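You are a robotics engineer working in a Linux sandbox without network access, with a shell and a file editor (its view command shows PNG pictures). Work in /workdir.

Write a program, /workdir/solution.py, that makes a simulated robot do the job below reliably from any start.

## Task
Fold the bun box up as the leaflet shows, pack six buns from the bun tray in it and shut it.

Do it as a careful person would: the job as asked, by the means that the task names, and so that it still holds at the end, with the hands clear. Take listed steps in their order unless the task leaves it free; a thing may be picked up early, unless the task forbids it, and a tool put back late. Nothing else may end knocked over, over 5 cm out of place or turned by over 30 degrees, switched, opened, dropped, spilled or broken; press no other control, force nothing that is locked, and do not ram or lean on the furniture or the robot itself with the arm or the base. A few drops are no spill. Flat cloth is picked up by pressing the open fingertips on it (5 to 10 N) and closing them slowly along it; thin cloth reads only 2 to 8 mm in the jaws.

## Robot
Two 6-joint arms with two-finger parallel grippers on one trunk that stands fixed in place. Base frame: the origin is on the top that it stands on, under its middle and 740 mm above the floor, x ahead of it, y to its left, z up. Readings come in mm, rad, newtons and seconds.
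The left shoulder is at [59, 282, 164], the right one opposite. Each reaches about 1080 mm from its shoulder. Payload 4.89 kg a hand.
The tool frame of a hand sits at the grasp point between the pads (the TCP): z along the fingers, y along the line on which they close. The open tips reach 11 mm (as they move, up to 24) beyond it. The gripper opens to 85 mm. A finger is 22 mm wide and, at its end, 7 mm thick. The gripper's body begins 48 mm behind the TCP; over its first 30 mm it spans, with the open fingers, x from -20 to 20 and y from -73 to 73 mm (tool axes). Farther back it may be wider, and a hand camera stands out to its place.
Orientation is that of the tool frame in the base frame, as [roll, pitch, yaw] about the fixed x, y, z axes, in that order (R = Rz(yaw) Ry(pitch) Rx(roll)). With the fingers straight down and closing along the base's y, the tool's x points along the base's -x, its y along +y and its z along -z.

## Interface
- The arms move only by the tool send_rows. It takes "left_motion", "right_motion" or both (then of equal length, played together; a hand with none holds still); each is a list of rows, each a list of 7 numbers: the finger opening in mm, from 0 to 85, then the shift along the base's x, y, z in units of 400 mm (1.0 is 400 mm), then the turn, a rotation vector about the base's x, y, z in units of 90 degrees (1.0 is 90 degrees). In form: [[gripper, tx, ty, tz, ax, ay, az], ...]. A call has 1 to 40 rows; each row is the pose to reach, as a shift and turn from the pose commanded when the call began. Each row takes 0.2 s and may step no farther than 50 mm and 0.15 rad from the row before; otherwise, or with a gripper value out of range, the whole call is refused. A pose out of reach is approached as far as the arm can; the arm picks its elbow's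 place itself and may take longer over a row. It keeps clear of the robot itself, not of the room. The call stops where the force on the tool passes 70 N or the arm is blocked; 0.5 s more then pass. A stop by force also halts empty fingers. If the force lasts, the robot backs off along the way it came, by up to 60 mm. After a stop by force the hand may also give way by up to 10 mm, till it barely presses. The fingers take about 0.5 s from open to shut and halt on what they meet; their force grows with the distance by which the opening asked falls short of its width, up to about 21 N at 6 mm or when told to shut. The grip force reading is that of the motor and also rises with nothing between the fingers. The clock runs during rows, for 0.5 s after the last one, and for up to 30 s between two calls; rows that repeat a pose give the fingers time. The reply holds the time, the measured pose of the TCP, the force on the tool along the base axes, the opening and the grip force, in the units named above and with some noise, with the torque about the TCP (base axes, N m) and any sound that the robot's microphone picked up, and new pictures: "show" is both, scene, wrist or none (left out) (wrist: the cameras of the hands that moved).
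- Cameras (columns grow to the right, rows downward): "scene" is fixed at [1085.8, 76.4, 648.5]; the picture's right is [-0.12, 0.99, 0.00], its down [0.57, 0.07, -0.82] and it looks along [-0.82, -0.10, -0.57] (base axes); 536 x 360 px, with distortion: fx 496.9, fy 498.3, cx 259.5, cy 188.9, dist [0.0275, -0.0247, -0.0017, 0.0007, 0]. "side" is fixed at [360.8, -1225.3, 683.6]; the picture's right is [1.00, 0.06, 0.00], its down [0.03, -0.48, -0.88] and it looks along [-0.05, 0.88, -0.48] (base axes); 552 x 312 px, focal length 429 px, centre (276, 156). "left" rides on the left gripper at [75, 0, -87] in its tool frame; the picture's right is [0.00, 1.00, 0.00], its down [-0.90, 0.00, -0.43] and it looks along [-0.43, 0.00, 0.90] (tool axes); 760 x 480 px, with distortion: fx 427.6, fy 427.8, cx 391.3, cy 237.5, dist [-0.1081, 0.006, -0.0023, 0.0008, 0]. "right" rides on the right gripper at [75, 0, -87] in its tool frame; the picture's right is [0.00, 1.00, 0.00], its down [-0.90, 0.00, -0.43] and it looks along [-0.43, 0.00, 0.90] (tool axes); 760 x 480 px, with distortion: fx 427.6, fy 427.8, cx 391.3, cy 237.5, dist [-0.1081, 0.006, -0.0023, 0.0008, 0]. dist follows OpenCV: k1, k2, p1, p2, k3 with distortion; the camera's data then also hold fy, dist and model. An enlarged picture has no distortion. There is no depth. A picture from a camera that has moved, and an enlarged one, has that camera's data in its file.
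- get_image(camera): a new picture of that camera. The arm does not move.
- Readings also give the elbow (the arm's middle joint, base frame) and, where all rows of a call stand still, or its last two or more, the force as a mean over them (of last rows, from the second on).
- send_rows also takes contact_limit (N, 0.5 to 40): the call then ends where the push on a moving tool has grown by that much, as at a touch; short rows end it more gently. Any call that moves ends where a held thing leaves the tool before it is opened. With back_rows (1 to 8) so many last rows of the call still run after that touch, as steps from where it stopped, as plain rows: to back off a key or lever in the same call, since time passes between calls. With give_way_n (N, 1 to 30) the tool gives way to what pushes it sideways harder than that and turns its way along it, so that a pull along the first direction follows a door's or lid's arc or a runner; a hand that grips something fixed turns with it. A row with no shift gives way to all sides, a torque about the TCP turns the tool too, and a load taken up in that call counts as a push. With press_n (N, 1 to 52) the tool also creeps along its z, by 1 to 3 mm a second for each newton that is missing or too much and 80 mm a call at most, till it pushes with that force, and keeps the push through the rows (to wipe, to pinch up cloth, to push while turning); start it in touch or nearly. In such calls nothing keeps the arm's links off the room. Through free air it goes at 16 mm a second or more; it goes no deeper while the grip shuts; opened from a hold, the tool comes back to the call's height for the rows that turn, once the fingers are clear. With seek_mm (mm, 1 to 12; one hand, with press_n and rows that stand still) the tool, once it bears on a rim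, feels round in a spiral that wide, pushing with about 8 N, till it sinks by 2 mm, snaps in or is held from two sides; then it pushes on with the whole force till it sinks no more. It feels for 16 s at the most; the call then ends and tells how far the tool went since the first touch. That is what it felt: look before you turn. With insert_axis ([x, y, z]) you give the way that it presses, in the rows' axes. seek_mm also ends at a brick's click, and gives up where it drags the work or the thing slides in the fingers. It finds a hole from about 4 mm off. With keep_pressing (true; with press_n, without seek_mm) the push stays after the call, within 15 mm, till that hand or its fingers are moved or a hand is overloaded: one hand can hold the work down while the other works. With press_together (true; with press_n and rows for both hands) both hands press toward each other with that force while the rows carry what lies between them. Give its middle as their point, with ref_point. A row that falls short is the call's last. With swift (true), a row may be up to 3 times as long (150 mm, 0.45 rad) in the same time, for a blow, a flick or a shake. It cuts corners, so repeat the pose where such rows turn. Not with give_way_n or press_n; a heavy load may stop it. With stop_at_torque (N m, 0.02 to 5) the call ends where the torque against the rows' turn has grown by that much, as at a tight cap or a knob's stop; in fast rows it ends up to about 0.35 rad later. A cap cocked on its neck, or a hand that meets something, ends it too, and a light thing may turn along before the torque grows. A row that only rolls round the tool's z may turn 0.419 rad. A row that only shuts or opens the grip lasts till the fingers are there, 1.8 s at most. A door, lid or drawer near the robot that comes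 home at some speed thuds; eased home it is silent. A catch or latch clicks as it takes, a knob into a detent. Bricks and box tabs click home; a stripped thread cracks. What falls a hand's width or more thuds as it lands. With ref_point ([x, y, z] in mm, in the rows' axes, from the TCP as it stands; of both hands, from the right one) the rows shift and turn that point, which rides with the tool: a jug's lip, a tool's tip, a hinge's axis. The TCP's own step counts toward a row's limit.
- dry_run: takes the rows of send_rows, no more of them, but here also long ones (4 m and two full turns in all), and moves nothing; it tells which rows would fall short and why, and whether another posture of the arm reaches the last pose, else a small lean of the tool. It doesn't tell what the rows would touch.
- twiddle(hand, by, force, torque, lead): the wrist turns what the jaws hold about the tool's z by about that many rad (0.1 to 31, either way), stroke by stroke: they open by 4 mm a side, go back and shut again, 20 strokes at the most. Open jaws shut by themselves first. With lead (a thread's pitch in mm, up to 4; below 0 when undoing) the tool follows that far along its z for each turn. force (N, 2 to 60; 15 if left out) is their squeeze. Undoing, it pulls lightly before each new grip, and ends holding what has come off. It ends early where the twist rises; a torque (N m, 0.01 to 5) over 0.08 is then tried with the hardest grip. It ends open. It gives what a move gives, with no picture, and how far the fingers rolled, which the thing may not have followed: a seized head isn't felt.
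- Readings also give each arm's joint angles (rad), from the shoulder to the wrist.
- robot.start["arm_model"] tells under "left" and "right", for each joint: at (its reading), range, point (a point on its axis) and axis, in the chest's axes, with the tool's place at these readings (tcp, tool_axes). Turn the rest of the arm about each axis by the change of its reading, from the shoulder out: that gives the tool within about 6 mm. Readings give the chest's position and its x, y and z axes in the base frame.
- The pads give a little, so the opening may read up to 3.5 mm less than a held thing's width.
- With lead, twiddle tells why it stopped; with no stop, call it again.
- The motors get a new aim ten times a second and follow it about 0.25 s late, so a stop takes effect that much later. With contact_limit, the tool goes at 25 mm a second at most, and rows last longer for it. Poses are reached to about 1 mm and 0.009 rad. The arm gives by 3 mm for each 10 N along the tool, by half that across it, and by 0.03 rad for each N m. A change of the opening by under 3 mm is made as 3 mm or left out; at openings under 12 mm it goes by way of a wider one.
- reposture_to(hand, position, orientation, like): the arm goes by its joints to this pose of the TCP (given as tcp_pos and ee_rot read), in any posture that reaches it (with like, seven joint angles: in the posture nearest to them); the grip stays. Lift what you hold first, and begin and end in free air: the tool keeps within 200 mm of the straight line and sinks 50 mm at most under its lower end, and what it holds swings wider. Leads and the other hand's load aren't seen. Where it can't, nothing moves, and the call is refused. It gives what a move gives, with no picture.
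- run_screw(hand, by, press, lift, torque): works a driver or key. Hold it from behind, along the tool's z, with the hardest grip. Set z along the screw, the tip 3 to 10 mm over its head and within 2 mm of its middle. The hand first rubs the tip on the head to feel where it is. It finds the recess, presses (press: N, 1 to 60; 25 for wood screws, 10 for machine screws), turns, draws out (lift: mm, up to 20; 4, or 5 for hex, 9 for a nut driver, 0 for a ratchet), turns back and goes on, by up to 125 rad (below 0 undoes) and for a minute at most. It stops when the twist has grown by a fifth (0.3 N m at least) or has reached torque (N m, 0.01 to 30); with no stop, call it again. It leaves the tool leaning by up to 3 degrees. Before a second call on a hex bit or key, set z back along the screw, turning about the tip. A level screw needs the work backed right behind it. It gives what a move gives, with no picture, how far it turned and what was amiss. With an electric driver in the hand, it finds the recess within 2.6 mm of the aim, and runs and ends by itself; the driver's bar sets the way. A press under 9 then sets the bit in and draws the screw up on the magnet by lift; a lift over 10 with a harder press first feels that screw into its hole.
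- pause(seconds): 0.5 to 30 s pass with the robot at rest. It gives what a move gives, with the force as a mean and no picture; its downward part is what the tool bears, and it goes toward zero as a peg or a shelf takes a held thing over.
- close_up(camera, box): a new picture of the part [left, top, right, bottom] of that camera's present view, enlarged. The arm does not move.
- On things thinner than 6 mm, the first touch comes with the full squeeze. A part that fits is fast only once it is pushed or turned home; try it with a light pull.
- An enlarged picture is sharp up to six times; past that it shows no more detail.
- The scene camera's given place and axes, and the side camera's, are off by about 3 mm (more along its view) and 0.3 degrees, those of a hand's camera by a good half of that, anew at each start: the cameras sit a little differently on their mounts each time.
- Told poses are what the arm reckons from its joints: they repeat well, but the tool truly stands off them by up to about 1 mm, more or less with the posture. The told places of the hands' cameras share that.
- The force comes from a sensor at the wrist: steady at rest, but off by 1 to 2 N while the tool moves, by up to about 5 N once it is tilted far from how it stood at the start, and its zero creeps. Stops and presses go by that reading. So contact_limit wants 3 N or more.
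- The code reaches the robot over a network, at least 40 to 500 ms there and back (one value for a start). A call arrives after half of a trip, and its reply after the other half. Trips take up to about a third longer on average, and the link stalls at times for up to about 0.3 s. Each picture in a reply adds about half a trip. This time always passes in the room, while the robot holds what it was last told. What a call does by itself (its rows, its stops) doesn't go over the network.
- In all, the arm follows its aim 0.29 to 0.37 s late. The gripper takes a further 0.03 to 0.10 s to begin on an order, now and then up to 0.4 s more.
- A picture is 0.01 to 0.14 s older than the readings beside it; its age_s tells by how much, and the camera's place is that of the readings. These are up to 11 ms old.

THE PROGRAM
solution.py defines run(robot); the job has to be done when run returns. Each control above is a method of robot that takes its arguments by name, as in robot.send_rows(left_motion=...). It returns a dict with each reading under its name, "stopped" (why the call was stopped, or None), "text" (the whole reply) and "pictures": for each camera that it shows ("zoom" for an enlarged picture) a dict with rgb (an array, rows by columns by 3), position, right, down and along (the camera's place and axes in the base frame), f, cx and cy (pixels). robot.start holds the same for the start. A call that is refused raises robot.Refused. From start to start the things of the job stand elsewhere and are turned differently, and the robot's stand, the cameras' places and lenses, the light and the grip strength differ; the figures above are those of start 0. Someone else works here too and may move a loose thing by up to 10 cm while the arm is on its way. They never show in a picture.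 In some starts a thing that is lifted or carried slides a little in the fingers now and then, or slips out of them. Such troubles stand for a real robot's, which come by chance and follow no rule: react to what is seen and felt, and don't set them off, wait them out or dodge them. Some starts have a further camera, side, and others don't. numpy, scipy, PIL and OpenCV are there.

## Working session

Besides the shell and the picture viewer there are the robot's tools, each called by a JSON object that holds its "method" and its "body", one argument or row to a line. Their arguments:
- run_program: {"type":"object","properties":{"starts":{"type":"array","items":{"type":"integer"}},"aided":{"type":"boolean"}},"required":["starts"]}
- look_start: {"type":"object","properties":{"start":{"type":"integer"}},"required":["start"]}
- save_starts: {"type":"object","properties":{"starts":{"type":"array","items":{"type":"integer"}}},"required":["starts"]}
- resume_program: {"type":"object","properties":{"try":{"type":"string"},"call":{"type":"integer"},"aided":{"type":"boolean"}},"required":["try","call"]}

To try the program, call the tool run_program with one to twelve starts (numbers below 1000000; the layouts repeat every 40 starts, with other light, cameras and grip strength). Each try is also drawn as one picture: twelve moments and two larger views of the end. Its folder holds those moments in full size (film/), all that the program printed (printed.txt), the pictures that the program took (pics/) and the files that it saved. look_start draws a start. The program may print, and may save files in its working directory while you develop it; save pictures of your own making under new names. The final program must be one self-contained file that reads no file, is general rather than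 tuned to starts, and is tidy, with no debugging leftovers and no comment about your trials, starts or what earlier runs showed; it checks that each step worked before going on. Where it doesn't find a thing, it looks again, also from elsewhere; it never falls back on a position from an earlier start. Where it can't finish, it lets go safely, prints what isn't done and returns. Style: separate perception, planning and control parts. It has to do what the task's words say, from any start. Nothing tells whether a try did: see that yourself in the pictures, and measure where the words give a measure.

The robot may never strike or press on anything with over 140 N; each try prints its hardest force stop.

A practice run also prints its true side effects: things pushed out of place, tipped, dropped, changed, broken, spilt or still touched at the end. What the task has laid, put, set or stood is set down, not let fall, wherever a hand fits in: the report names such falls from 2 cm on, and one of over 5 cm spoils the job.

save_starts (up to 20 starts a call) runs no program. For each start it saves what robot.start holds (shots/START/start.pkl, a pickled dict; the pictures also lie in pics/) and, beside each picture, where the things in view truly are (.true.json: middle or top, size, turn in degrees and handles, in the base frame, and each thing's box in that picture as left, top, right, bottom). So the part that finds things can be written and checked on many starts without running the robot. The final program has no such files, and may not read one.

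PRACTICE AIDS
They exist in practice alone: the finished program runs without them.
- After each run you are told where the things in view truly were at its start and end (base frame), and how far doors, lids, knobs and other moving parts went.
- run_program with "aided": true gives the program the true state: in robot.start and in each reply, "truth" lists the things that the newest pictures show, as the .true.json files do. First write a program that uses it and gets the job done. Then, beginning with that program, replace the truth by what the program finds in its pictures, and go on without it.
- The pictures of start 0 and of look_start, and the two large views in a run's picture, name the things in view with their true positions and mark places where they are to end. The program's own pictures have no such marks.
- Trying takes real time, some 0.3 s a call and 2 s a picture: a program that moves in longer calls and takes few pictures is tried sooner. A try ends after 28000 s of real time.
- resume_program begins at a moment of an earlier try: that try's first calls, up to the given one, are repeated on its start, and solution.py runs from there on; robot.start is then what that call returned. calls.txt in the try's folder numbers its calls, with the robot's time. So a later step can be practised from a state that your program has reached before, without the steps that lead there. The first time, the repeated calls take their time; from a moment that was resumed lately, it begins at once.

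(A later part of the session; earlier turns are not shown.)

```bash
cd /workdir && cat src/44_plan.py src/46_route.py
```

```text
# ---------------------------------------------------------------- planning: where the box goes

Task = namedtuple('Task', 'name hands')
State = namedtuple('State', 'spot folds stages')  # within a stage, the tasks may come in any order
Choice = namedtuple('Choice', 'cost step spot hand work hold')
Carry = namedtuple('Carry', 'hand grip path')
Turn = namedtuple('Turn', 'carries choice then')

STEADY = [(0, -10, 0), (0, 50, 0)]  # the box's weight bears between these points


def tight(margin):
    """The cost of a narrow margin."""
    return 4 * np.maximum(20 - margin, 0)


def rows_of(pose, index):
    return Pose(*(field[index] for field in pose))


def arm_rows(arm, index):
    return Capsules(arm.body.a[index], arm.body.b[index], arm.body.r)


def each_placed(spots, pose):
    """Like placed, but with poses of their own for each spot."""
    M = yaw_matrix(spots[:, 2])[:, None]
    return Pose(dot(M, pose.p[..., None, :]) + (spots * (1, 1, 0))[:, None], M @ pose.R, pose.gap)


def work_margin(room, spots, hand, work):
    """The margin of one arm that goes one way, with the box at each of the spots."""
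    margin = room.support(spots, work.bears) - 12
    if work.touch:
        finger, edge = (room.support(spots, [point]) for point in work.touch)
        margin = np.minimum(margin, 4 * np.maximum(finger - 4, -8 - np.maximum(finger, edge)))
    for part in (slice(2), slice(2, None)):
        open_ = np.flatnonzero(margin > 0)
        if len(open_):
            arm = Arm(hand, placed(spots[open_], rows_of(work.poses, part)))
            margin[open_] = np.minimum(margin[open_], room.arm_margin(arm).min(1))
    return margin


def with_holds(room, step, hand, spots, options, spare, random, tries=2500):
    """Pairs options (spot, work, margin) with ways for the other hand to hold the box."""
    s, w, margin = options
    each = max(1, tries // len(s))
    o, h = np.array([(i, k) for i in range(len(s))
                     for k in random.permutation(step.pairs[w[i]])[:each]], int).reshape(-1, 2).T
    holder = Arm(other(hand), each_placed(spots[s[o]], rows_of(step.holding, h)))
    bears = np.array([hold.bears[0] for hold in step.holds])[h, None]
    margin = np.minimum.reduce([margin[o], room.arm_margin(holder).min(1),
                                room.support(spots[s[o]], bears) - 25])
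    worker = Arm(hand, each_placed(spots[s], stack([step.works[k].poses for k in w])))
    first = step.works[0].alone
    for i, j in [(first, 0)] + [(i, -1) for i in range(first, worker.roll.shape[1])]:
        left = np.flatnonzero(margin > spare)
        apart = room.caution.between(arm_rows(worker, (o[left], i)), arm_rows(holder, (left, j)))
        margin[left] = np.minimum(margin[left], apart)
    return [(s[o[k]], w[o[k]], margin[k], step.holds[h[k]]) for k in np.flatnonzero(margin > spare)]


def choose(room, step, hand, spots, costs, spare, random):
    """The cheapest way for a hand to do a step with the box at one of the spots, or None."""
    place = room.box_margin(spots, step.points)
    usable = np.flatnonzero(place > spare - 5)
    options = [(s, w, margin, None) for w, work in enumerate(step.works) if len(usable)
               for s, margin in zip(usable, work_margin(room, spots[usable], hand, work))
               if margin > spare]
    if options and step.holds:
        columns = [np.array(column) for column in list(zip(*options))[:3]]
        options = with_holds(room, step, hand, spots, columns, spare, random)
    choices = []
    for s, w, margin, hold in options:
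        cost = costs[s] + step.works[w].cost + tight(min(margin, place[s] + 10))
        if hold:
            cost += hold.cost + step.works[w].beside(hold) / 2
        choices.append(Choice(cost, step, spots[s], hand, step.works[w], hold))
    return cheapest(choices)


def cheapest(choices):
    return min(filter(None, choices), key=lambda choice: choice.cost, default=None)


class Moves:
    """The spots that the box can be slid to from where it lies, and the way to each."""

    CELL = vec(25, 25, 5)

    def __init__(self, room, spot, folds):
        self.room, self.grips = room, grips_of(folds)
        turns = np.arange(-36, 36) if folds else [0]
        cells = np.stack(np.meshgrid(np.arange(-20, 21), np.arange(-20, 21), turns), -1).reshape(-1, 3)
        spots, home = spot + cells * self.CELL, ~cells.any(1)
        margin = np.minimum(room.support(spots, STEADY) - 40, 700 - norm(spots[:, :2]))
        margin[margin > -20] = np.minimum(margin[margin > -20],
                                          room.box_margin(spots[margin > -20], box_points(folds)))
        keep = (margin > min(0, margin[home][0] - 1)) | home
        self.spots, self.margin = spots[keep], np.maximum(margin[keep], 1)
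        self.links = self.link(cells[keep])
        self.costs = np.where(home[keep], 0, np.inf)
        self.near = np.isfinite(self.spread(self.costs, self.margin)[0])
        self.legs = {}

    def link(self, cells):
        """The pairs of neighbouring cells, and how far they lie apart."""
        cells = cells - cells.min(0) + 1
        number = np.full(cells.max(0) + 2, -1)
        number[tuple(cells.T)] = np.arange(len(cells))
        if number.shape[2] > 3:
            number[..., 0], number[..., -1] = number[..., -2], number[..., 1]
        links = []
        for way in itertools.product((-1, 0, 1), repeat=3):
            ahead = number[tuple((cells + way).T)]
            there = np.flatnonzero(ahead >= 0)
            links.append((there, ahead[there], 0 * there + norm(self.CELL * way * (1, 1, 3)) / 4))
        return [np.concatenate(column) for column in zip(*links)]

    def spread(self, costs, margin):
        """The least cost of each spot from starts with these costs, and the spot before it."""
        one, two, length = self.links
        free, starts, count = margin[two] > 0, np.flatnonzero(np.isfinite(costs)), len(costs)
        weights = np.r_[length[free] * (1 + tight(margin[two[free]]) / 40), costs[starts] + 100]
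        graph = csr_matrix((weights, (np.r_[one[free], 0 * starts + count], np.r_[two[free], starts])),
                           (count + 1,) * 2)
        return [found[:count] for found in dijkstra(graph, indices=count, return_predecessors=True)]

    def extend(self, leans):
        """Adds the spots that one more leg reaches, with a grip that leans so. Gives the new ones."""
        before, legs = self.costs.copy(), dict(self.legs)
        taken = np.flatnonzero(np.isfinite(before))
        for hand, grip in itertools.product(HANDS, self.grips):
            if grip.lean not in leans:
                continue
            starts, margin = before + grip.cost, self.margin * self.near
            arm = Arm(hand, placed(self.spots[taken], grip.poses))
            starts[taken[self.room.arm_margin(arm).min(1) < 0]] = np.inf
            if np.isinf(starts).all():
                continue
            arm = Arm(hand, placed(self.spots[self.near], grip.down))
            margin[self.near] = np.minimum(margin[self.near], self.room.arm_margin(arm))
            costs, previous = self.spread(starts, margin)
            better = np.flatnonzero(costs < self.costs)
            self.costs[better] = costs[better]
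            self.legs.update(dict.fromkeys(better, (hand, grip, previous, legs)))
        new = np.flatnonzero(np.isinf(before) & np.isfinite(self.costs))
        return new[np.argsort(self.costs[new])]

    def samples(self, random, best):
        """Batches of ever costlier spots, for as long as they may beat the best choice so far."""
        for leans in ([0], [0, -25, 25], [0, -25, 25]):
            order = self.extend(leans)
            order = order[random.random(len(order)) < 250 / np.arange(1, len(order) + 1) ** 0.8]
            for part in np.array_split(order, 1 + len(order) // 150):
                if len(part) and not (best() and best().cost < self.costs[part[0]] + 40):
                    yield part
            if best():
                return

    def carries(self, spot):
        found, legs, index = [], self.legs, norm(self.spots - spot).argmin()
        while index in legs:
            hand, grip, previous, legs = legs[index]
            path = [index]
            while previous[path[0]] < len(previous):
                path.insert(0, previous[path[0]])
            found, index = [Carry(hand, grip, self.spots[path])] + found, path[0]
        return found


def without(stages, name, hand):
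    """The stages that are left once a hand has done all it can of the tasks of this name."""
    first = tuple(task for task in stages[0] if task.name != name or hand not in task.hands)
    return (first,) * bool(first) + stages[1:]


def cell_of(spot):
    return round(spot[0]), round(spot[1]), round(spot[2]) % 360


class Planner:
    """Finds the order of the tasks, the spot and the hands for each, and the carries between them."""

    def __init__(self, room, tried, random):
        self.room, self.tried, self.random = room, tried, random
        self.dead_ends = set()

    def options(self, state):
        """Each step that may come next, with a hand to do it."""
        steps = {name: make_step(name, state.folds) for name in dict(state.stages[0])}
        for name, step in steps.items():
            for i, work in enumerate(step.works):
                work.cost += 30 * self.tried[name, i]
        return [(steps[name], hand) for name, hand in
                sorted({(task.name, hand) for task in state.stages[0] for hand in task.hands})]

    def best_at(self, state, options, spots, costs, spare):
        choices = []
        for step, hand in options:
            left = without(state.stages, step.name, hand)
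            allowed = [(left, cell_of(spot)) not in self.dead_ends for spot in spots]
            choices.append(choose(self.room, step, hand, spots[allowed], costs[allowed], spare, self.random))
        return cheapest(choices)

    def next_turn(self, state):
        """The cheapest turn from a state. If there is none, notes a dead end."""
        options, carries = self.options(state), []
        best = self.best_at(state, options, state.spot[None], vec(0), 0)
        if not best or best.cost > 120:
            moves = Moves(self.room, state.spot, state.folds)
            for part in moves.samples(self.random, lambda: best):
                choice = self.best_at(state, options, moves.spots[part], moves.costs[part], 5)
                if choice and (not best or choice.cost < best.cost):
                    best, carries = choice, moves.carries(choice.spot)
            if not best:
                self.dead_ends |= {(state.stages, cell_of(spot))
                                   for spot in moves.spots[np.isfinite(moves.costs)]}
                return None
        return Turn(carries, best, State(best.spot, best.step.after,
                                         without(state.stages, best.step.name, best.hand)))

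    def plan(self, start):
        """The turns that do the whole job; where there is no room for that, as many as there is for."""
        turns, longest, setbacks = [], [], 0
        while setbacks < 8:
            state = turns[-1].then if turns else start
            if not state.stages:
                break
            if following := self.next_turn(state):
                turns = turns + [following]
                longest = max(longest, turns, key=len)
            else:
                turns, setbacks = turns[:-1], setbacks + (1 if turns else 4)
        return longest if setbacks >= 8 else turns


def still_fits(room, spot, choice, random):
    step = choice.step.only(choice.work, choice.hold)
    return bool(choose(room, step, choice.hand, spot[None], [0], -5, random))


def leaflet_aside(room):
    """Where the leaflet leaves the nearer shoulder free to swing, and by how much more it then can."""
    hand = min(HANDS, key=lambda hand: norm(SHOULDER[hand][:2] - room.leaflet[:2]))
    away = -np.sign(to_local(room.leaflet, SHOULDER[hand])[0]) * heading(room.leaflet[2])
    spots = [room.leaflet + shift * away for shift in (60, 85, 110, 135, 160)]
    gains = [np.ptp(room.having(leaflet=spot).swings[hand]) - np.ptp(room.swings[hand]) for spot in spots]
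    enough = next(spot for spot, gain in zip(spots, gains) if gain > max(gains) - 3)
    return enough + 20 * away, max(gains)


def plan_leaflet_grip(room, things, goal):
    """The hand and the grip with which to slide the leaflet to a goal."""
    grips = [LeafletGrip(*way) for way in itertools.product(
        range(-180, 181, 45), (-58, -45, -25, 0, 25, 45, 58), (0, 10, 20, 31), (1, -1))]
    poses, options = stack([grip.poses for grip in grips]), []
    for hand in HANDS:
        margins = np.minimum(*(each.arm_margin(Arm(hand, placed(each.leaflet, poses)), things).min(1)
                               for each in (room, room.having(leaflet=goal))))
        options += [(grip.cost + tight(margin + 5), hand, grip)
                    for grip, margin in zip(grips, margins) if margin > 0]
    if not options:
        raise NoRoom('no hand can take the leaflet')
    return min(options, key=lambda option: option[0])[1:]


def plan_bun_grip(room, things, hand, bun, roll=0):
    """The best poses over and round a bun for a hand whose last joint stands at `roll`, or None."""
    poses = [around_bun(bun, tool_axes(DOWN, heading(yaw)))._replace(gap=gap)
             for yaw in range(0, 360, 15) for gap in (70, 60)]
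    both = stack([stack([hover(pose, 125), pose]) for pose in poses])
    arm = Arm(hand, both)
    margin = room.arm_margin(arm, things).min(1)
    costs = tight(margin) - 2 * both.gap[:, 1] + abs(arm.roll[:, 1] - roll) / 10
    costs[margin < 0] = np.inf
    return rows_of(both, costs.argmin()) if costs.min() < np.inf else None


def plan_looks(room, things, now, point):
    """Hands and poses from which a hand's camera looks down on a point, the best first."""
    options = []
    for hand in HANDS:
        Rs = [tool_axes(DOWN, heading(yaw)) for yaw in range(0, 360, 30)]
        aside = [(distance, distance * heading(way)) for distance in (0, 60, 120, 180)
                 for way in range(0, 360, 45 if distance else 360)]
        poses = stack([Pose(vec(*point[:2], 240 + distance / 2) + shift + 45 * R[:, 0], R, 85)
                       for distance, shift in aside for R in Rs])
        arm = Arm(hand, poses)
        costs = (np.repeat([distance for distance, _ in aside], len(Rs)) + norm(poses.p - now[hand].p) / 10
                 + abs(arm.roll - stance_of(hand, now[hand])[5]) / 6)
        costs[room.arm_margin(arm, things) < 15] = np.inf
        options += [(costs[i], hand, rows_of(poses, i)) for i in np.argsort(costs)[:1] if costs[i] < np.inf]
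    return [option[1:] for option in sorted(options, key=lambda option: option[0])]
# ---------------------------------------------------------------- planning: routes through the air

ROUTE_STEP = vec(40, 40, 40, 0.1, 0.1, 6)  # of the TCP in three directions, the tilts and the roll


def along_route(corners):
    """Stances close enough together to be rows. The arm gets time to reach each corner."""
    stances = [corners[0]]
    for one, two in zip(corners, corners[1:]):
        change = (two - one) / ROUTE_STEP
        change[0] *= np.radians(max(one[1], two[1]))
        turned = norm(change[3:5]) + abs(change[5]) + abs(two[0] - one[0]) / ROUTE_STEP[5]
        count = int(np.ceil(max(norm(change[:3]), 0.8 * turned) - 0.01))
        stances += list(np.linspace(one, two, count + 1)[1:]) + [two] * (count > 0)
    return np.array(stances)


def detours(one, two, random):
    """Corners of routes from one stance to another, the plainest first."""
    yield [one, two]
    routes = []
    for height, out in itertools.product((0, *PASSING_HEIGHTS), (0, *PASSING_OUT)):
        lifted = [np.r_[end[:2], max(end[2], height), end[3:]] for end in (one, two)]
        passing = [vec(end[0], out, *end[2:3], 0, 0, end[5]) if out else end for end in lifted]
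        routes.append([one, lifted[0], *passing, lifted[1], two])
        for roll in (one[5], two[5], 0):
            routes.append([one, lifted[0], *(np.r_[end[:5], roll] for end in passing), lifted[1], two])
    yield from sorted(routes, key=lambda corners: len(along_route(corners)))
    for _ in range(150):
        vias = [vec(end[0], 450, 270, 0, 0, 0) + vec(25, 170, 110, 0.4, 0.4, 140)
                * random.uniform(-1, 1, 6) for end in (one, two)]
        yield [one, *vias, two]


def plan_route(room, things, hand, start, goal, obstacle, random):
    """The poses that take a hand past the other arm, which stands still; None if there is no way."""
    def margins(poses):
        arm = Arm(hand, poses)
        return np.minimum(room.arm_margin(arm, things), room.caution.between(arm.body, obstacle))

    ends = margins(stack([start._replace(gap=goal.gap), goal]))
    if ends[1] < -12:
        return None
    best = (0, None)
    for corners in detours(stance_of(hand, start), stance_of(hand, goal), random):
        poses = posed(hand, along_route(corners), goal.gap)
        margin, rows = margins(poses), np.arange(len(poses.gap))
        least = np.minimum(ends[0] + 3 * rows, ends[1] + 3 * np.maximum(rows[::-1] - 1, 0)) - 3
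        spare = np.where(margin < np.minimum(least, 15), margin, 15).min()
        if spare > best[0]:
            best = spare, [Pose(*pose) for pose in zip(*poses)][1:] + [goal]
        if spare >= 15:
            break
    return best[1]


def parking(room, things, hand, pose, busy):
    """Poses in which an arm is well out of the way of `busy`, the nearest first."""
    now = stance_of(hand, pose)
    stances = np.array([(bearing, out, height, 0, 0, np.clip(now[5], -120, 120))
                        for bearing in range(-135, 136, 15) for out in (380, 500)
                        for height in (220, 330)], float)
    poses = posed(hand, stances, pose.gap)
    arm = Arm(hand, poses)
    apart = room.caution.between(arm.body, busy)
    costs = ([len(along_route([now, stance])) for stance in stances] - np.minimum(apart, 150) / 20
             + tight(apart - 12))
    free = (room.arm_margin(arm, things) > 15) & (apart > 0)
    return [rows_of(poses, i) for i in np.argsort(costs) if free[i]]


def swept(hand, poses):
    """The capsules of an arm at all of these poses."""
    body = Arm(hand, poses).body
    count = body.a[..., 0, 0].size
    return Capsules(body.a.reshape(-1, 3), body.b.reshape(-1, 3), np.tile(body.r, count))


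def plan_travel(room, things, now, goals, random):
    """Legs (hand, poses), one after the other, that take each hand to the first of its goal poses.

    A hand without goals makes way for all of the other's.
    """
    def legs(stops):
        at, found = dict(now), []
        for hand, goal in stops:
            if goal is not at[hand]:
                obstacle = Arm(other(hand), at[other(hand)]).body
                found.append((hand, plan_route(room, things, hand, at[hand], goal, obstacle, random)))
                if not found[-1][1]:
                    return None
            at[hand] = goal
        return found

    ends = {hand: [rows_of(poses, 0)] for hand, poses in goals.items()}
    for idle in set(HANDS) - set(goals):
        busy = swept(other(idle), goals[other(idle)])
        clear = room.caution.between(Arm(idle, now[idle]).body, busy) > 22
        ends[idle] = [now[idle]] * int(clear) + parking(room, things, idle, now[idle], busy)[:12:3]
    pairs = [dict(zip(HANDS, pair)) for pair in itertools.product(*(ends[hand] for hand in HANDS))]
    plans = [[(first, pair[first]), (other(first), pair[other(first)])]
             for pair in pairs for first in HANDS]
    for stops in plans[:2 * len(pairs)]:
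        (first, goal), (second, _) = stops
        busy = swept(first, stack([now[first], goal]))
        plans += [[(second, aside)] + stops
                  for aside in parking(room, things, second, now[second], busy)[:15:5]]
    for stops in plans:
        found = legs(stops)
        if found is not None:
            return found
    raise NoRoom('no way for the arms')


def plan_waiting(room, things, hand, goal, busy, obstacle, random):
    """Where a hand can wait clear of `busy`, and its route from there to a goal."""
    for pose in parking(room, things, hand, goal, busy)[:10]:
        if route := plan_route(room, things, hand, pose, goal, obstacle, random):
            return pose, route
    raise Trouble('no way for the second hand')
```

```bash
cd /workdir && cat src/50_arms.py src/52_skills.py
```

```text
# ---------------------------------------------------------------- control: the arms

MOST_ROWS, MOST_TURN = 40, 0.14


def rotation_between(one, two):
    return Rotation.from_matrix(two.R @ one.R.T).as_rotvec()


def as_rows(start, poses):
    return [[float(number) for number in (pose.gap, *(pose.p - start.p) / 400,
                                          *rotation_between(start, pose) * 2 / np.pi)]
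            for pose in poses]


def spaced(start, poses, step):
    """The poses, with more between them where they lie farther apart than a row may go."""
    rows = []
    for pose in poses:
        shift, rotation = pose.p - start.p, rotation_between(start, pose)
        count = max(1, int(np.ceil(max(norm(shift) / step, norm(rotation) / MOST_TURN) - 1e-6)))
        rows += [Pose(start.p + shift * part, Rotation.from_rotvec(rotation * part).as_matrix()
                      @ start.R, pose.gap) for part in np.arange(1, count + 1) / count]
        start = pose
    return rows


class Arms:
    """Moves the hands by poses in the base frame, and reads the robot's senses."""

    def __init__(self, robot):
        self.robot, self.reply, self.heard = robot, robot.start, ''
        self.aim = {hand: self.measured(hand) for hand in HANDS}

    def measured(self, hand):
        return Pose(vec(*self.reply[f'{hand}_tcp_pos']),
                    Rotation.from_euler('xyz', self.reply[f'{hand}_ee_rot']).as_matrix(),
                    float(np.clip(self.reply[f'{hand}_finger_gap'], 0, 85)))

    def force(self, hand):
        return vec(*self.reply[f'{hand}_force'])

    def holds(self, hand):
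        """Whether the open jaws squeeze something."""
        return self.reply[f'{hand}_finger_force'] > 0.6

    def settle(self, hand):
        """Counts the next move from where the hand is, which makes up for what it is off."""
        self.aim[hand] = self.measured(hand)._replace(gap=self.aim[hand].gap)

    def check_reach(self, hand, rows, text):
        """Raises Blocked if the controller's reply tells of a row that falls short."""
        if short := re.search(r'(?:out of reach|fall short).*?\(row (\d+): ([^;)]*)', text):
            raise Blocked(f'{short[2]} ({hand} hand)', Arm(hand, rows[int(short[1]) - 1]).body,
                          Arm(other(hand), self.aim[other(hand)]).body)

    def ask(self, hand, rows):
        """Makes sure, without moving, that the controller takes the hand through the rows."""
        reply = self.robot.dry_run(**{f'{hand}_motion': as_rows(self.aim[hand], rows)})
        self.check_reach(hand, rows, reply['text'])

    def try_out(self, hand, poses):
        rows = spaced(self.aim[hand], poses, 20)
        self.ask(hand, [rows[int(i)] for i in np.linspace(0, len(rows) - 1, min(len(rows), MOST_ROWS))])

    def call(self, hand, rows, asking=False, **options):
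        """Sends as many of the rows as go in one call. Gives the rest, and why it stopped."""
        aim = self.aim[hand]
        sent = list(itertools.takewhile(lambda row: norm(rotation_between(aim, row)) < 2.6,
                                        rows[:MOST_ROWS]))
        try:
            if asking:
                self.ask(hand, sent)
            self.reply = self.robot.send_rows(**{f'{hand}_motion': as_rows(aim, sent)}, **options)
        except self.robot.Refused as refusal:
            raise Trouble(f'a move was refused: {refusal}') from refusal
        text, stopped = self.reply['text'], self.reply['stopped'] or ''
        self.heard += ' '.join(re.findall('heard:(.*)', text))
        row = re.search(r'row (\d+)', stopped)
        done = int(row[1]) if row else len(sent)
        self.aim[hand] = rows[done - 1]
        short = 'out of reach' in text and norm(self.measured(hand).p - self.aim[hand].p) > 3
        if stopped or short or 'press_n' in options:
            self.settle(hand)
        if short:
            self.check_reach(hand, sent, text)
        return rows[done - bool(stopped):], stopped

    def move(self, hand, poses, step=45, holding=False, **options):
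        """Moves through the poses. With a contact_limit, tells whether the hand met something."""
        for _ in range(12):
            poses, stopped = self.call(hand, spaced(self.aim[hand], poses, step), **options)
            if 'as much as was asked' in stopped:
                return True
            if stopped and ('left the tool' not in stopped or holding and not self.holds(hand)):
                break
            if not poses:
                return False
        raise Trouble(f'the {hand} hand: {stopped}')

    def fly(self, hand, poses, step=45, holding=False, **options):
        """A move that ends in free air."""
        self.move(hand, poses, step, holding, **options)
        self.settle(hand)

    def lower(self, hand, pose, holding=False):
        """Goes over a pose, and down to it more slowly."""
        over = pose._replace(p=vec(*pose.p[:2], max(self.aim[hand].p[2], pose.p[2] + 12)))
        near = spaced(over, [shifted(pose, 12 * UP)], 28)
        self.fly(hand, [over, *near, *spaced(near[-1], [pose], 6)], holding=holding)

    def ease_down(self, hand, pose, last):
        """Goes down to a pose, feeling its way over the last stretch. Tells whether it met something."""
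        self.lower(hand, shifted(pose, last * UP))
        return self.move(hand, [pose], last / 12, contact_limit=3)

    def lift(self, hand, height, holding=False):
        """Goes straight up, slowly at first."""
        pose = self.aim[hand]
        self.fly(hand, [shifted(pose, 6 * UP), shifted(pose, 16 * UP),
                        hover(shifted(pose, 16 * UP), height)], 35, holding)

    def grip(self, hand, gap):
        """Sets the jaws' opening and gives what they then measure."""
        self.move(hand, [self.aim[hand]._replace(gap=gap)] * 3)
        return self.measured(hand).gap

    def press(self, hand, force, **options):
        """Presses straight down."""
        before = self.force(hand)[2]
        for _ in range(3):
            self.move(hand, [self.aim[hand]] * 5, press_n=force, insert_axis=[0, 0, -1], **options)
            if self.force(hand)[2] - before > 0.6 * force:
                return
        raise Trouble(f'the {hand} hand finds nothing to press on')

    def wait(self, seconds):
        self.reply = self.robot.pause(seconds=seconds)

    def views(self, cameras=(*HANDS, 'scene')):
        bodies = {hand: Arm(hand, self.measured(hand)).body for hand in HANDS}
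        views = []
        for camera in cameras:
            blockers = join(MAST, *PEDESTAL.values(), *(
                some(body, np.r_[:WRIST, HAND + 3:FINGERS + 2]) if hand == camera else body
                for hand, body in bodies.items()))
            picture = self.robot.get_image(camera=camera)['pictures'][camera]
            views.append(View(picture, blockers, 1.5 if camera in HANDS else 4))
        return views
# ---------------------------------------------------------------- control: working the card

BUN_GRIP = 44  # the jaws' opening that holds a bun without denting it
SET_TIME = 10  # seconds for which a crease is held past its place, so that it stays


class Worker:
    """One hand at the box. It takes poses in the box frame, put right by what it has felt."""

    def __init__(self, arms, hand, spot):
        self.arms, self.hand, self.spot, self.offset = arms, hand, spot, np.zeros(3)

    def placed(self, pose):
        return shifted(placed(self.spot, pose), self.offset)

    def move(self, poses, step, **options):
        return self.arms.move(self.hand, [self.placed(pose) for pose in poses], step, **options)

    def lower(self, pose):
        self.arms.lower(self.hand, self.placed(pose))

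    def try_out(self, way):
        self.arms.try_out(self.hand, [self.placed(Pose(*pose)) for pose in zip(*way.poses)])

    def leave(self, way):
        self.arms.lift(self.hand, way.poses.p[0, 2])

    def outward(self, way):
        return yaw_matrix(self.spot[2]) @ way.out

    def feel_table(self, way):
        """Feels for the table beside the card's edge. It is not there where the card overhangs."""
        touch = way.at(0, way.radius)
        self.lower(way.start)
        on_table = self.move([shifted(touch, 8 * way.out + 2.5 * DOWN)], 1.2, contact_limit=3)
        self.offset[2] = self.arms.aim[self.hand].p[2] - touch.p[2]
        if self.offset[2] > 2.3:
            raise Trouble('the finger came down on the card')
        return on_table

    def bear_on_edge(self, way):
        """Brings the side of the fingertip against the card's edge, reaching a little below it.

        An edge that lies on the table is first eased off it; the crease keeps it there.
        """
        on_table, outward = self.feel_table(way), self.outward(way)
        free = self.arms.force(self.hand)
        for _ in range(4):
            self.move([way.at(0, way.radius - 7)], 1.5, contact_limit=4)
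            self.offset += ((self.arms.aim[self.hand].p - self.placed(way.at(0, way.radius)).p)
                            @ outward * outward)
            if on_table:
                eased = [way.at(angle, way.radius - 3) for angle in (0, 0, 0, 1, 2, 3, 3.5, 3.5)]
                self.move(eased + [way.at(angle, way.radius + 3) for angle in (3.5, 3.5, 0, 0)], 2)
            self.move([way.at(0, way.radius - 3)] * 3, 2)
            if (self.arms.force(self.hand) - free) @ outward > 5:
                return
            if self.offset @ outward < -12:
                break
        raise Trouble("the finger does not find the card's edge")

    def hold(self, way, force):
        if isinstance(way, Pinch):
            self.pinch(way)
        else:
            self.lower(way.above)
            self.arms.press(self.hand, force, keep_pressing=True)

    def pinch(self, way):
        self.lower(way.down)
        if not 0.5 < self.arms.grip(self.hand, 0) < 14:
            raise Trouble('the jaws did not get the wall')

    def let_go(self, way):
        if isinstance(way, Pinch):
            self.arms.grip(self.hand, way.down.gap)
        self.leave(way)

    def take_edge(self, way):
        """Goes down until the jaws are round the leaflet's edge, and shuts them."""
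        if self.move([way.down], 5, contact_limit=4):
            self.leave_edge(way)
            raise Trouble('a finger met the leaflet')
        if not 0.3 < self.arms.grip(self.hand, 0) < 25:
            self.leave_edge(way)
            raise Trouble('the jaws did not get the leaflet')

    def leave_edge(self, way):
        self.arms.grip(self.hand, way.down.gap)
        self.move([rows_of(way.poses, 0)], 20)

    def swing(self, way):
        """Folds a flat panel up and past its place, from where it springs back."""
        self.bear_on_edge(way)
        angles = np.r_[0, 2, 5, 9, 14:way.peak:23j, way.peak]
        self.move([way.at(angle, way.radius - 3 - min(angle, 30) / 30) for angle in angles], 6)
        if way.peak > 120:
            self.arms.wait(SET_TIME)
        back = [way.at(angle, way.radius - 3) for angle in np.linspace(way.peak, 100, 6)]
        self.move(back + [way.at(100, way.radius + 10)], 12)

    def turn_ear(self, way):
        self.lower(way.at(way.BEHIND))
        self.move([way.at(angle) for angle in np.r_[way.BEHIND:way.PEAK:29j, way.PEAK]], 9)
        self.arms.wait(SET_TIME)
        self.move([way.at(angle) for angle in np.r_[way.PEAK:way.CLEAR:7j, way.CLEAR]], 15)

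    def lock_front(self, way):
        """Raises the front wall, rolls its top over the ears and pushes the tabs into their slots."""
        self.bear_on_edge(way)
        self.move([way.raised(angle) for angle in np.r_[0, 1.5, 3, 5, 7:45:10j]], 9)
        self.offset[2] = 0
        self.move([way.raised(angle) for angle in np.r_[50:90:9j, 90]]
                  + [way.rolled_over(angle) for angle in np.r_[8:80:11j, 80]], 12)
        self.move([way.rolled_over(80, gap) for gap in (12, 22, 32, 42, 46, 46)], 45)
        self.move([way.tucked(*place) for place in way.TUCK], 4)
        self.arms.heard = ''
        self.snap_in(way)
        self.arms.grip(self.hand, 25)
        self.arms.lift(self.hand, 95)
        self.lower(way.jaws(-70.5, -70.5, 59))
        self.arms.press(self.hand, 20)
        if 'click' not in self.arms.heard:
            raise Trouble('the front wall did not lock')

    def snap_in(self, way):
        """The tabs scrape over the floor: the arm helps the jaws until the two walls lie together."""
        self.move([way.jaws(-76.5, -52, 5)] * 2 + [way.jaws(-76, -58, 5, 0)] * 4, 4)
        for push in (18, 26, 34):
            if self.arms.measured(self.hand).gap < 11.5:
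                break
            rows = [shifted(self.arms.aim[self.hand], rise * UP) for rise in np.linspace(0, 2.5, 10)]
            self.arms.move(self.hand, rows, press_n=push, insert_axis=list(self.outward(way)))
        self.move([way.jaws(-78.5, -62.5, 6, 0)] * 3, 4)

    def raise_back(self, way):
        """Takes the lid and the back wall up by the flap, and lets them spring back."""
        self.lower(way.start)
        self.move([way.at(3, way.radius)], 6)
        angles = np.r_[3, 4, 6:way.peak:27j, way.peak]
        self.move([way.at(angle, way.radius - angle / 25) for angle in angles], 15)
        self.arms.wait(SET_TIME)
        self.move([way.at(angle, way.radius - 4) for angle in np.r_[105:52:14j]]
                  + [way.at(52, way.radius + 25)], 20)

    def lay_lid(self, way):
        """Lays the lid over until its flap hangs just before the front wall."""
        self.lower(way.start)
        self.move([way.laying(angle) for angle in np.r_[way.lid:160:37j, 160]], 10)

    def back_up(self, stop, worker, way):
        """Pushes the box a little ahead, so that the other hand knows just where it is."""
        self.lower(stop.at(45))
        self.move([stop.at(5)], 12)
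        for ahead in (stop.AHEAD / 2, stop.AHEAD):
            self.move([stop.at(-ahead)] * 2, 3)
            pushed = self.arms.measured(self.hand).p - self.placed(stop.at(0)).p
            forward = yaw_matrix(self.spot[2]) @ Y
            worker.offset = pushed @ forward * forward
            worker.move([way.laying(160)], 3)

    def straddle(self, way, places, farther=0):
        self.move([way.straddling(y + farther, *rest) for y, *rest in places], 2)

    def tuck_flap(self, way):
        """Draws the flap in and dips it behind the front wall; farther in, if it meets the wall's top."""
        free = self.arms.force(self.hand)[2]
        self.straddle(way, way.DRAW_IN)
        for farther in (0, 3, 6):
            self.straddle(way, way.DIP, farther)
            if self.arms.force(self.hand)[2] - free < 15:
                return self.straddle(way, way.RELEASE)
            self.straddle(way, way.DIP[:1], farther)
        raise Trouble('the flap does not go in')

    def press_lid(self, way):
        """Presses the lid down until its creases have set."""
        free = self.arms.force(self.hand)[2]
        for place in way.PRESS:
            self.straddle(way, [place])
            if self.arms.force(self.hand)[2] - free > 10:
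                raise Trouble('the lid does not go down')
        self.arms.wait(SET_TIME)
        self.move([shifted(way.straddling(*way.PRESS[-1]), 14 * UP)], 3)
```

```bash
cd /workdir && cat src/60_job.py
```

```text
# ---------------------------------------------------------------- the job: looking and getting about

GLANCES = ((26, 50), (58, 50), (40, 300), (58, -150))  # a hand's tilt, and the x that it looks toward
LID_SHAPES = [dict(zip(('back', 'lid', 'flap'), angles)) for angles in (  # from shut to open
    (89, 92, 88), (87, 78, 88), (68, 55, 62), (50, 50, 54), (44, 9, 54))]


def glance(hand, pose, tilt, x):
    """The pose in which a hand looks toward the robot's middle, its wrist staying where it is."""
    wrist = pose.p - WRIST_TO_TCP * pose.R[:, 2]
    way = unit((vec(x, 100 * SIDE[hand], 0) - wrist) * (1, 1, 0))
    z = way * sin(tilt) + DOWN * cos(tilt)
    return Pose(wrist + WRIST_TO_TCP * z, tool_axes(z, np.cross(z, way)), pose.gap)


def apart(one, two):
    """How far a thing's outer parts move from one spot to the other."""
    return norm(one[:2] - two[:2]) + 3 * abs(wrap(one[2] - two[2]))


class Bench:
    """What is known of the things on the table, and the looks and moves that keep it known."""

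    def __init__(self, robot):
        self.arms, self.caution, self.random = Arms(robot), Caution(), np.random.default_rng(0)
        self.rest = dict(self.arms.aim)
        self.room, self.spot, self.folds, self.filled = None, None, {}, set()

    def things(self, but=None):
        packed = [bun_capsule(to_world(self.spot, Pack.PLACES[i])) for i in self.filled]
        return join(self.room.things(but), lying(self.spot, box_capsules(self.folds)), *packed)

    def travel(self, goals, holding=False):
        """Takes each hand to the first of its poses. A hand without any makes way."""
        for _ in range(6):
            try:
                for hand, poses in plan_travel(self.room, self.things(), self.arms.aim, goals, self.random):
                    self.arms.fly(hand, poses, holding=holding and hand in goals, asking=True)
                return
            except Blocked as blocked:
                self.caution.learn(blocked)
        raise NoRoom('the controller refuses every way')

    def go_to_rest(self):
        self.travel({hand: stack([pose]) for hand, pose in self.rest.items()})

    def glances(self):
        """From where they rest, the hands look toward the robot. Gives all the views so far."""
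        views = self.arms.views(HANDS)
        for count, (tilt, x) in enumerate(GLANCES):
            for hand in HANDS:
                self.arms.fly(hand, [glance(hand, self.rest[hand], tilt, x)])
            views += self.arms.views(HANDS)
            if count:
                yield views + self.arms.views(['scene'])

    def survey(self):
        """Finds the blank, the tray and its buns, the leaflet and the table's edge."""
        for views, lead in zip(self.glances(), (30, 30, 5)):
            box = fit_box(views, search_box(views, {}), {}, {})
            tray, buns = search_tray(views)
            beyond = vec(*to_world(box.spot, 400 * Y)[:2], box.spot[2])
            leaflet, match = search_leaflet(views[2:], spots_near(beyond, 500, 300, 60))
            on_table = np.vstack([to_world(box.spot, [0 * UP]), to_world(tray, TRAY_PLACES), 0 * UP])
            edge, clear_by = search_table_edge(views, leaflet, on_table)
            if box.share > 0.5 and np.median(buns) > 0.4 and match > 0.3 and clear_by > lead:
                self.spot = box.spot
                self.room = Room(edge, leaflet, tray, list(to_world(tray, TRAY_PLACES)), self.caution)
                return
        raise Trouble('the box, the tray and the leaflet are not all to be seen')

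    def looks_at(self, point):
        """Views of a point from above, by one hand after the other."""
        for hand, pose in plan_looks(self.room, self.things(), self.arms.aim, point):
            try:
                self.travel({hand: stack([pose])})
            except NoRoom:
                continue
            yield self.arms.views([hand, other(hand), 'scene'])

    def fit(self, views, shapes):
        """The best fit of the box in one of these shapes; where it was, or else farther off."""
        def fitted(spot, folds):
            return fit_box(views, spot, folds, {name: 8 if name in LID_SHAPES[0] else 3 for name in folds})

        fits = [fitted(self.spot, folds) for folds in shapes]
        if max(fit.share for fit in fits) < 0.65:
            fits += [fitted(search_box(views, folds, self.spot[:2]), folds) for folds in shapes]
        return max(fits, key=lambda fit: fit.share)

    def find_box(self, *shapes, anywhere=False):
        """Looks where the box is now; `anywhere` lets the hands go for a better view."""
        for views in itertools.chain([self.arms.views()], self.looks_at(self.spot) if anywhere else ()):
            fit = self.fit(views, shapes or [self.folds])
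            if fit.share > 0.45 and fit.error < 4.5:
                self.spot = fit.spot
                return views, fit
        raise Trouble('the box does not look as it should')

    def find_leaflet(self):
        self.go_to_rest()
        for views in self.glances():
            leaflet, match = search_leaflet(views[2:], spots_near(self.room.leaflet, 180, 140, 35))
            if match > 0.35:
                self.room = self.room.having(leaflet=leaflet)
                return
        raise Trouble('the leaflet is not to be seen')

    def places(self):
        return to_world(self.spot, Pack.PLACES * (1, 1, 0))

    def take_stock(self):
        """Looks whether the packed buns are in their places, and finds all the others anew."""
        loose, hands = [], [self.arms.aim[hand].p for hand in HANDS]
        hands.sort(key=lambda at: norm(at[:2] - self.room.tray[:2]))
        for point in (self.spot, self.room.tray, hands[0], (self.room.tray + self.spot) / 2, hands[1]):
            for views in itertools.islice(self.looks_at(point), 1):
                if point is self.spot:
                    self.spot = self.fit(views, [self.folds]).spot
                    self.filled = {i for i in self.filled if shows_bun(views[0], self.places()[i]) > -0.3}
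                known = loose + [self.places()[i] for i in self.filled]
                loose += [bun for bun in find_buns(views[0]) if all(norm(bun - at) > 20 for at in known)]
            if len(loose) + len(self.filled) >= len(Pack.PLACES):
                break
        self.room = self.room.having(buns=loose, tray=follow_tray(self.room.tray, self.room.buns, loose))

    def carry(self, hand, grip, path):
        """Slides the box along a path of spots."""
        spots = np.vstack([path[:1], path, path[-1:]])
        spots[:, 2] = np.unwrap(spots[:, 2], period=360)
        spots = np.vstack([(spots[:-2] + 2 * spots[1:-1] + spots[2:]) / 4, spots[-1:]])
        ahead = placed(spots, grip.down)
        self.travel({hand: stack([placed(self.spot, rows_of(grip.poses, 0)), *zip(*ahead)])})
        self.find_box()
        if apart(self.spot, path[0]) > 30:
            raise Trouble('the box has been moved')
        if isinstance(grip, Drag):
            return self.drag(hand, grip, spots)
        worker = Worker(self.arms, hand, self.spot)
        worker.pinch(grip)
        self.arms.move(hand, [Pose(p, R, 0) for p, R, _ in zip(*ahead)][1:], 15)
        worker.let_go(grip)
        self.spot = spots[-1]
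        self.find_box()

    def drag(self, hand, grip, spots):
        """The blank lags behind the fingers, so it is drawn on in strokes."""
        for _ in range(4 + len(spots) // 2):
            nearest = np.argmin(norm(spots[:, :2] - self.spot[:2]))
            way = (spots[min(nearest + 4, len(spots) - 1)] - self.spot) * (1, 1, 0)
            if norm(way) < 5:
                return
            stroke = way + unit(way) * min(0.4 * norm(way), 15)
            Worker(self.arms, hand, self.spot).lower(shifted(grip.down, 4 * UP))
            self.arms.press(hand, 11)
            self.arms.move(hand, [shifted(self.arms.aim[hand], stroke)], 12, press_n=11)
            self.arms.lift(hand, grip.poses.p[0, 2])
            self.spot = self.spot + 0.7 * stroke
            self.find_box()

    def slide_leaflet(self, goal):
        """Takes the leaflet by its edge and slides it to a spot."""
        start = self.room.leaflet
        if apart(start, goal) < 30:
            return
        self.go_to_rest()
        self.room.keep_within(self.room.having(leaflet=goal))
        hand, grip = plan_leaflet_grip(self.room, self.things(self.room.board), goal)
        self.travel({hand: stack([*zip(*placed(start, grip.poses)), *zip(*placed(goal, grip.poses))])})
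        self.arms.try_out(hand, [placed(start, grip.down), placed(goal, grip.down)])
        worker = Worker(self.arms, hand, start)
        worker.take_edge(grip)
        worker.spot = goal
        worker.move([grip.down._replace(gap=0)] * 2, 8)
        self.room = self.room.having(leaflet=goal)
        worker.leave_edge(grip)
        self.find_leaflet()
        if apart(self.room.leaflet, goal) > 40:
            raise Trouble('the leaflet has not come along')


# ---------------------------------------------------------------- the job: its steps

STAGES = [[f'{side} wall' for side in SIDES],
          [f'{side} {end} ear' for side in SIDES for end in ENDS], ['front'],
          [f'{side} wing' for side in SIDES] + ['flap'], ['back']]
SKILLS = {Swing: Worker.swing, EarPush: Worker.turn_ear, FrontSwing: Worker.lock_front,
          BackSwing: Worker.raise_back}
MOST_TRIES = 7  # at one step


class Job(Bench):
    def __init__(self, robot):
        super().__init__(robot)
        self.done, self.plan, self.tried = [], [], Counter()
        self.may_slide = True

    def bun_grip(self, hand, bun):
        return plan_bun_grip(self.room, self.things(bun), hand, bun, stance_of(hand, self.arms.aim[hand])[5])

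    def stages(self):
        """The tasks that are left."""
        stages = [[Task(name, HANDS) for name in stage if name not in self.done] for stage in STAGES]
        if len(self.filled) < len(Pack.PLACES):
            reach = {tuple(hand for hand in HANDS if self.bun_grip(hand, bun)) for bun in self.room.buns}
            if not any(reach):
                raise Trouble('no bun is within reach')
            stages.append([Task('bun', hands) for hands in sorted(reach) if hands])
        return tuple(tuple(stage) for stage in [*stages, [Task('lid', HANDS)]] if stage)

    def make_plan(self):
        """Plans the rest of the job. The leaflet is slid aside only if there is no room otherwise."""
        plan = Planner(self.room, self.tried, self.random).plan(State(self.spot, self.folds, self.stages()))
        if self.may_slide and (not plan or plan[-1].then.stages):
            goal, gain = leaflet_aside(self.room)
            if gain > 8 and leaflet_distance(goal, to_world(self.spot, box_points(self.folds))).min() > 0:
                self.may_slide = False
                self.persist(lambda: self.slide_leaflet(goal), self.find_leaflet)
                return self.make_plan()
        if not plan:
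            raise NoRoom('there is no room for the next step')
        return plan

    def get_ready(self):
        """Gives the way to do the next step, once the box lies where the hands can do it."""
        stages = self.stages()
        while self.plan and without(stages, self.plan[0].choice.step.name, self.plan[0].choice.hand) == stages:
            del self.plan[0]
        for _ in range(5):
            self.plan = self.plan or self.make_plan()
            carries, choice, then = self.plan[0]
            self.plan[0] = Turn([], choice, then)
            for carry in carries:
                if apart(self.spot, carry.path[0]) < 25:
                    self.carry(*carry)
            if apart(self.spot, choice.spot) < 40 and still_fits(self.room, self.spot, choice, self.random):
                return choice
            self.plan = []
        raise Trouble('the box does not go where it is needed')

    def hover_over(self, choice, goals):
        """Brings the hands to their places, and makes sure that the box is still under them."""
        self.travel(goals)
        before = self.spot
        self.find_box()
        if apart(before, self.spot) > 25 or not still_fits(self.room, self.spot, choice, self.random):
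            raise Trouble('the box has been moved')
        return [Worker(self.arms, hand, self.spot) for hand in goals]

    def confirm(self, step):
        """Makes sure that the box has the shape that the step was to give it."""
        views, _ = self.find_box(step.after, self.folds, anywhere=True)
        for views in itertools.chain([views], self.looks_at(self.spot)):
            rather = shows_rather(views, self.spot, step.after, self.folds)
            if abs(rather) > 0.3:
                break
        if rather < 0.1:
            raise Trouble(f'the {step.name} has not stayed')
        self.folds = step.after
        self.done.append(step.name)

    def fold(self, choice):
        work, hold = choice.work, choice.hold
        worker, holder = self.hover_over(choice, {choice.hand: placed(self.spot, work.poses),
                                                  other(choice.hand): placed(self.spot, hold.poses)})
        holder.hold(hold, work.holding)
        worker.try_out(work)
        SKILLS[type(work)](worker, work)
        worker.leave(work)
        holder.let_go(hold)
        self.confirm(choice.step)

    def take_bun(self, hand, then):
        """Takes the bun that lies nearest to the box. Gives the pose in which it was gripped."""
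        bun = min((bun for bun in self.room.buns if self.bun_grip(hand, bun)),
                  key=lambda bun: norm(bun[:2] - self.spot[:2]))
        poses = self.bun_grip(hand, bun)
        self.travel({hand: stack([*zip(*poses), *zip(*then)])})
        found = [each for each in find_buns(*self.arms.views([hand])) if norm(each - bun) < 20]
        if not found:
            raise Trouble('the bun has been moved')
        grip = shifted(rows_of(poses, 1), found[0] - bun)
        if self.arms.ease_down(hand, grip, 24):
            raise Trouble('a finger came down on something')
        self.arms.grip(hand, BUN_GRIP)
        if not self.arms.holds(hand):
            raise Trouble('the jaws did not get the bun')
        self.room.buns = [each for each in self.room.buns if each is not bun]
        return grip._replace(gap=BUN_GRIP)

    def set_bun_down(self, hand, pose):
        self.arms.ease_down(hand, pose, 15)
        self.arms.grip(hand, BUN_GRIP + 13)
        self.arms.lift(hand, 130)

    def pack(self, choice):
        """Takes a loose bun and sets it down on a free place in the box."""
        hand, place = choice.hand, min(set(range(len(Pack.PLACES))) - self.filled)
        down = around_bun(Pack.PLACES[place], choice.work.R)._replace(gap=BUN_GRIP)
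        grip = self.take_bun(hand, placed(self.spot, choice.work.poses))
        try:
            self.arms.lift(hand, 100, holding=True)
            self.travel({hand: placed(self.spot, stack([hover(down, 105), down]))}, holding=True)
            before = self.spot
            self.find_box()
            if apart(before, self.spot) > 25 or not self.arms.holds(hand):
                raise Trouble('the bun or the box is not where it was')
        except Trouble:
            if self.arms.holds(hand):
                self.travel({hand: stack([hover(grip, 105), grip])})
                self.set_bun_down(hand, grip)
            raise
        self.set_bun_down(hand, placed(self.spot, down))
        self.filled.add(place)

    def check_packed(self):
        self.take_stock()
        if len(self.filled) < len(Pack.PLACES):
            raise Trouble('not all the buns lie in their places')
        self.done.append('buns')

    def shut(self, choice):
        work, hold, hand = choice.work, choice.hold, choice.hand
        laid = {**self.folds, 'back': 90, 'lid': 70}
        waiting, route = plan_waiting(
            self.room, join(self.room.things(), lying(self.spot, box_capsules(laid))), other(hand),
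            placed(self.spot, rows_of(hold.poses, 0)),
            swept(hand, placed(self.spot, work.poses)),
            Arm(hand, placed(self.spot, work.laying(160))).body, self.random)
        worker, stop = self.hover_over(choice, {hand: placed(self.spot, work.poses),
                                                other(hand): stack([waiting])})
        worker.try_out(work)
        worker.lay_lid(work)
        self.arms.fly(stop.hand, route)
        stop.back_up(hold, worker, work)
        worker.tuck_flap(work)
        worker.press_lid(work)
        stop.move([hold.at(20)], 8)
        stop.leave(hold)
        self.arms.lift(hand, HOVER)
        self.spot = self.spot + worker.offset * (1, 1, 0)
        self.find_lid()
        if 'lid' not in self.done:
            raise Trouble('the lid has not stayed shut')

    def find_lid(self):
        """Looks how far the lid stands open, and notes it as done if it is shut."""
        fit = self.find_box(*({**self.folds, **shape} for shape in LID_SHAPES), anywhere=True)[1]
        self.folds = {**self.folds, **{name: fit.folds[name] for name in LID_SHAPES[0]}}
        if self.folds['back'] + self.folds['lid'] > 174:
            self.done.append('lid')

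    def next_step(self):
        if 'lid' in self.done:
            return None
        if len(self.filled) == len(Pack.PLACES) and 'buns' not in self.done:
            return self.check_packed()
        choice = self.get_ready()
        try:
            {'bun': self.pack, 'lid': self.shut}.get(choice.step.name, self.fold)(choice)
        except Trouble:
            self.tried[choice.step.name, choice.step.works.index(choice.work)] += 1
            raise

    def let_go(self):
        """Opens the jaws a little and lifts the hands, the higher one first."""
        for hand in sorted(HANDS, key=lambda hand: -self.arms.aim[hand].p[2]):
            self.arms.settle(hand)
            pose = self.arms.measured(hand)
            if pose.p[2] < 260:
                with suppress(Blocked):
                    if pose.gap > 0.5:
                        self.arms.grip(hand, min(85, pose.gap + 12))
                    if pose.p[2] < 120:
                        self.arms.lift(hand, 130)

    def look_again(self):
        """Finds out how things stand after a step that went wrong."""
        self.plan = []
        if 'buns' in self.done:
            self.find_lid()
        elif 'back' in self.done:
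            self.find_box(anywhere=True)
            self.take_stock()
        else:
            self.find_box(anywhere=True)

    def persist(self, action, recover):
        """Does something, and tries again while that goes wrong."""
        for count in range(MOST_TRIES):
            try:
                if count:
                    self.let_go()
                    recover()
                return action()
            except Trouble as trouble:
                if count == MOST_TRIES - 1:
                    raise
                print(f'Trying again: {trouble}.')
                if isinstance(trouble, Blocked):
                    self.caution.learn(trouble)

    def work(self):
        if not self.room:
            self.survey()
        while 'lid' not in self.done:
            self.persist(self.next_step, self.look_again)
            self.caution.forget()

    def tidy_up(self):
        self.let_go()
        if self.room.leaflet is not self.room.home:
            self.persist(lambda: self.slide_leaflet(self.room.home), self.find_leaflet)
        self.go_to_rest()


def run(robot):
    job = Job(robot)
    try:
        job.work()
    except Trouble as trouble:
        missing = [name for name in [*sum(STAGES, []), 'buns', 'lid'] if name not in job.done]
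        print(f'Giving up: {trouble}. Not done: {", ".join(missing)}.')
    try:
        if job.room:
            job.tidy_up()
    except Trouble as trouble:
        print(f'Not tidied up: {trouble}.')
```

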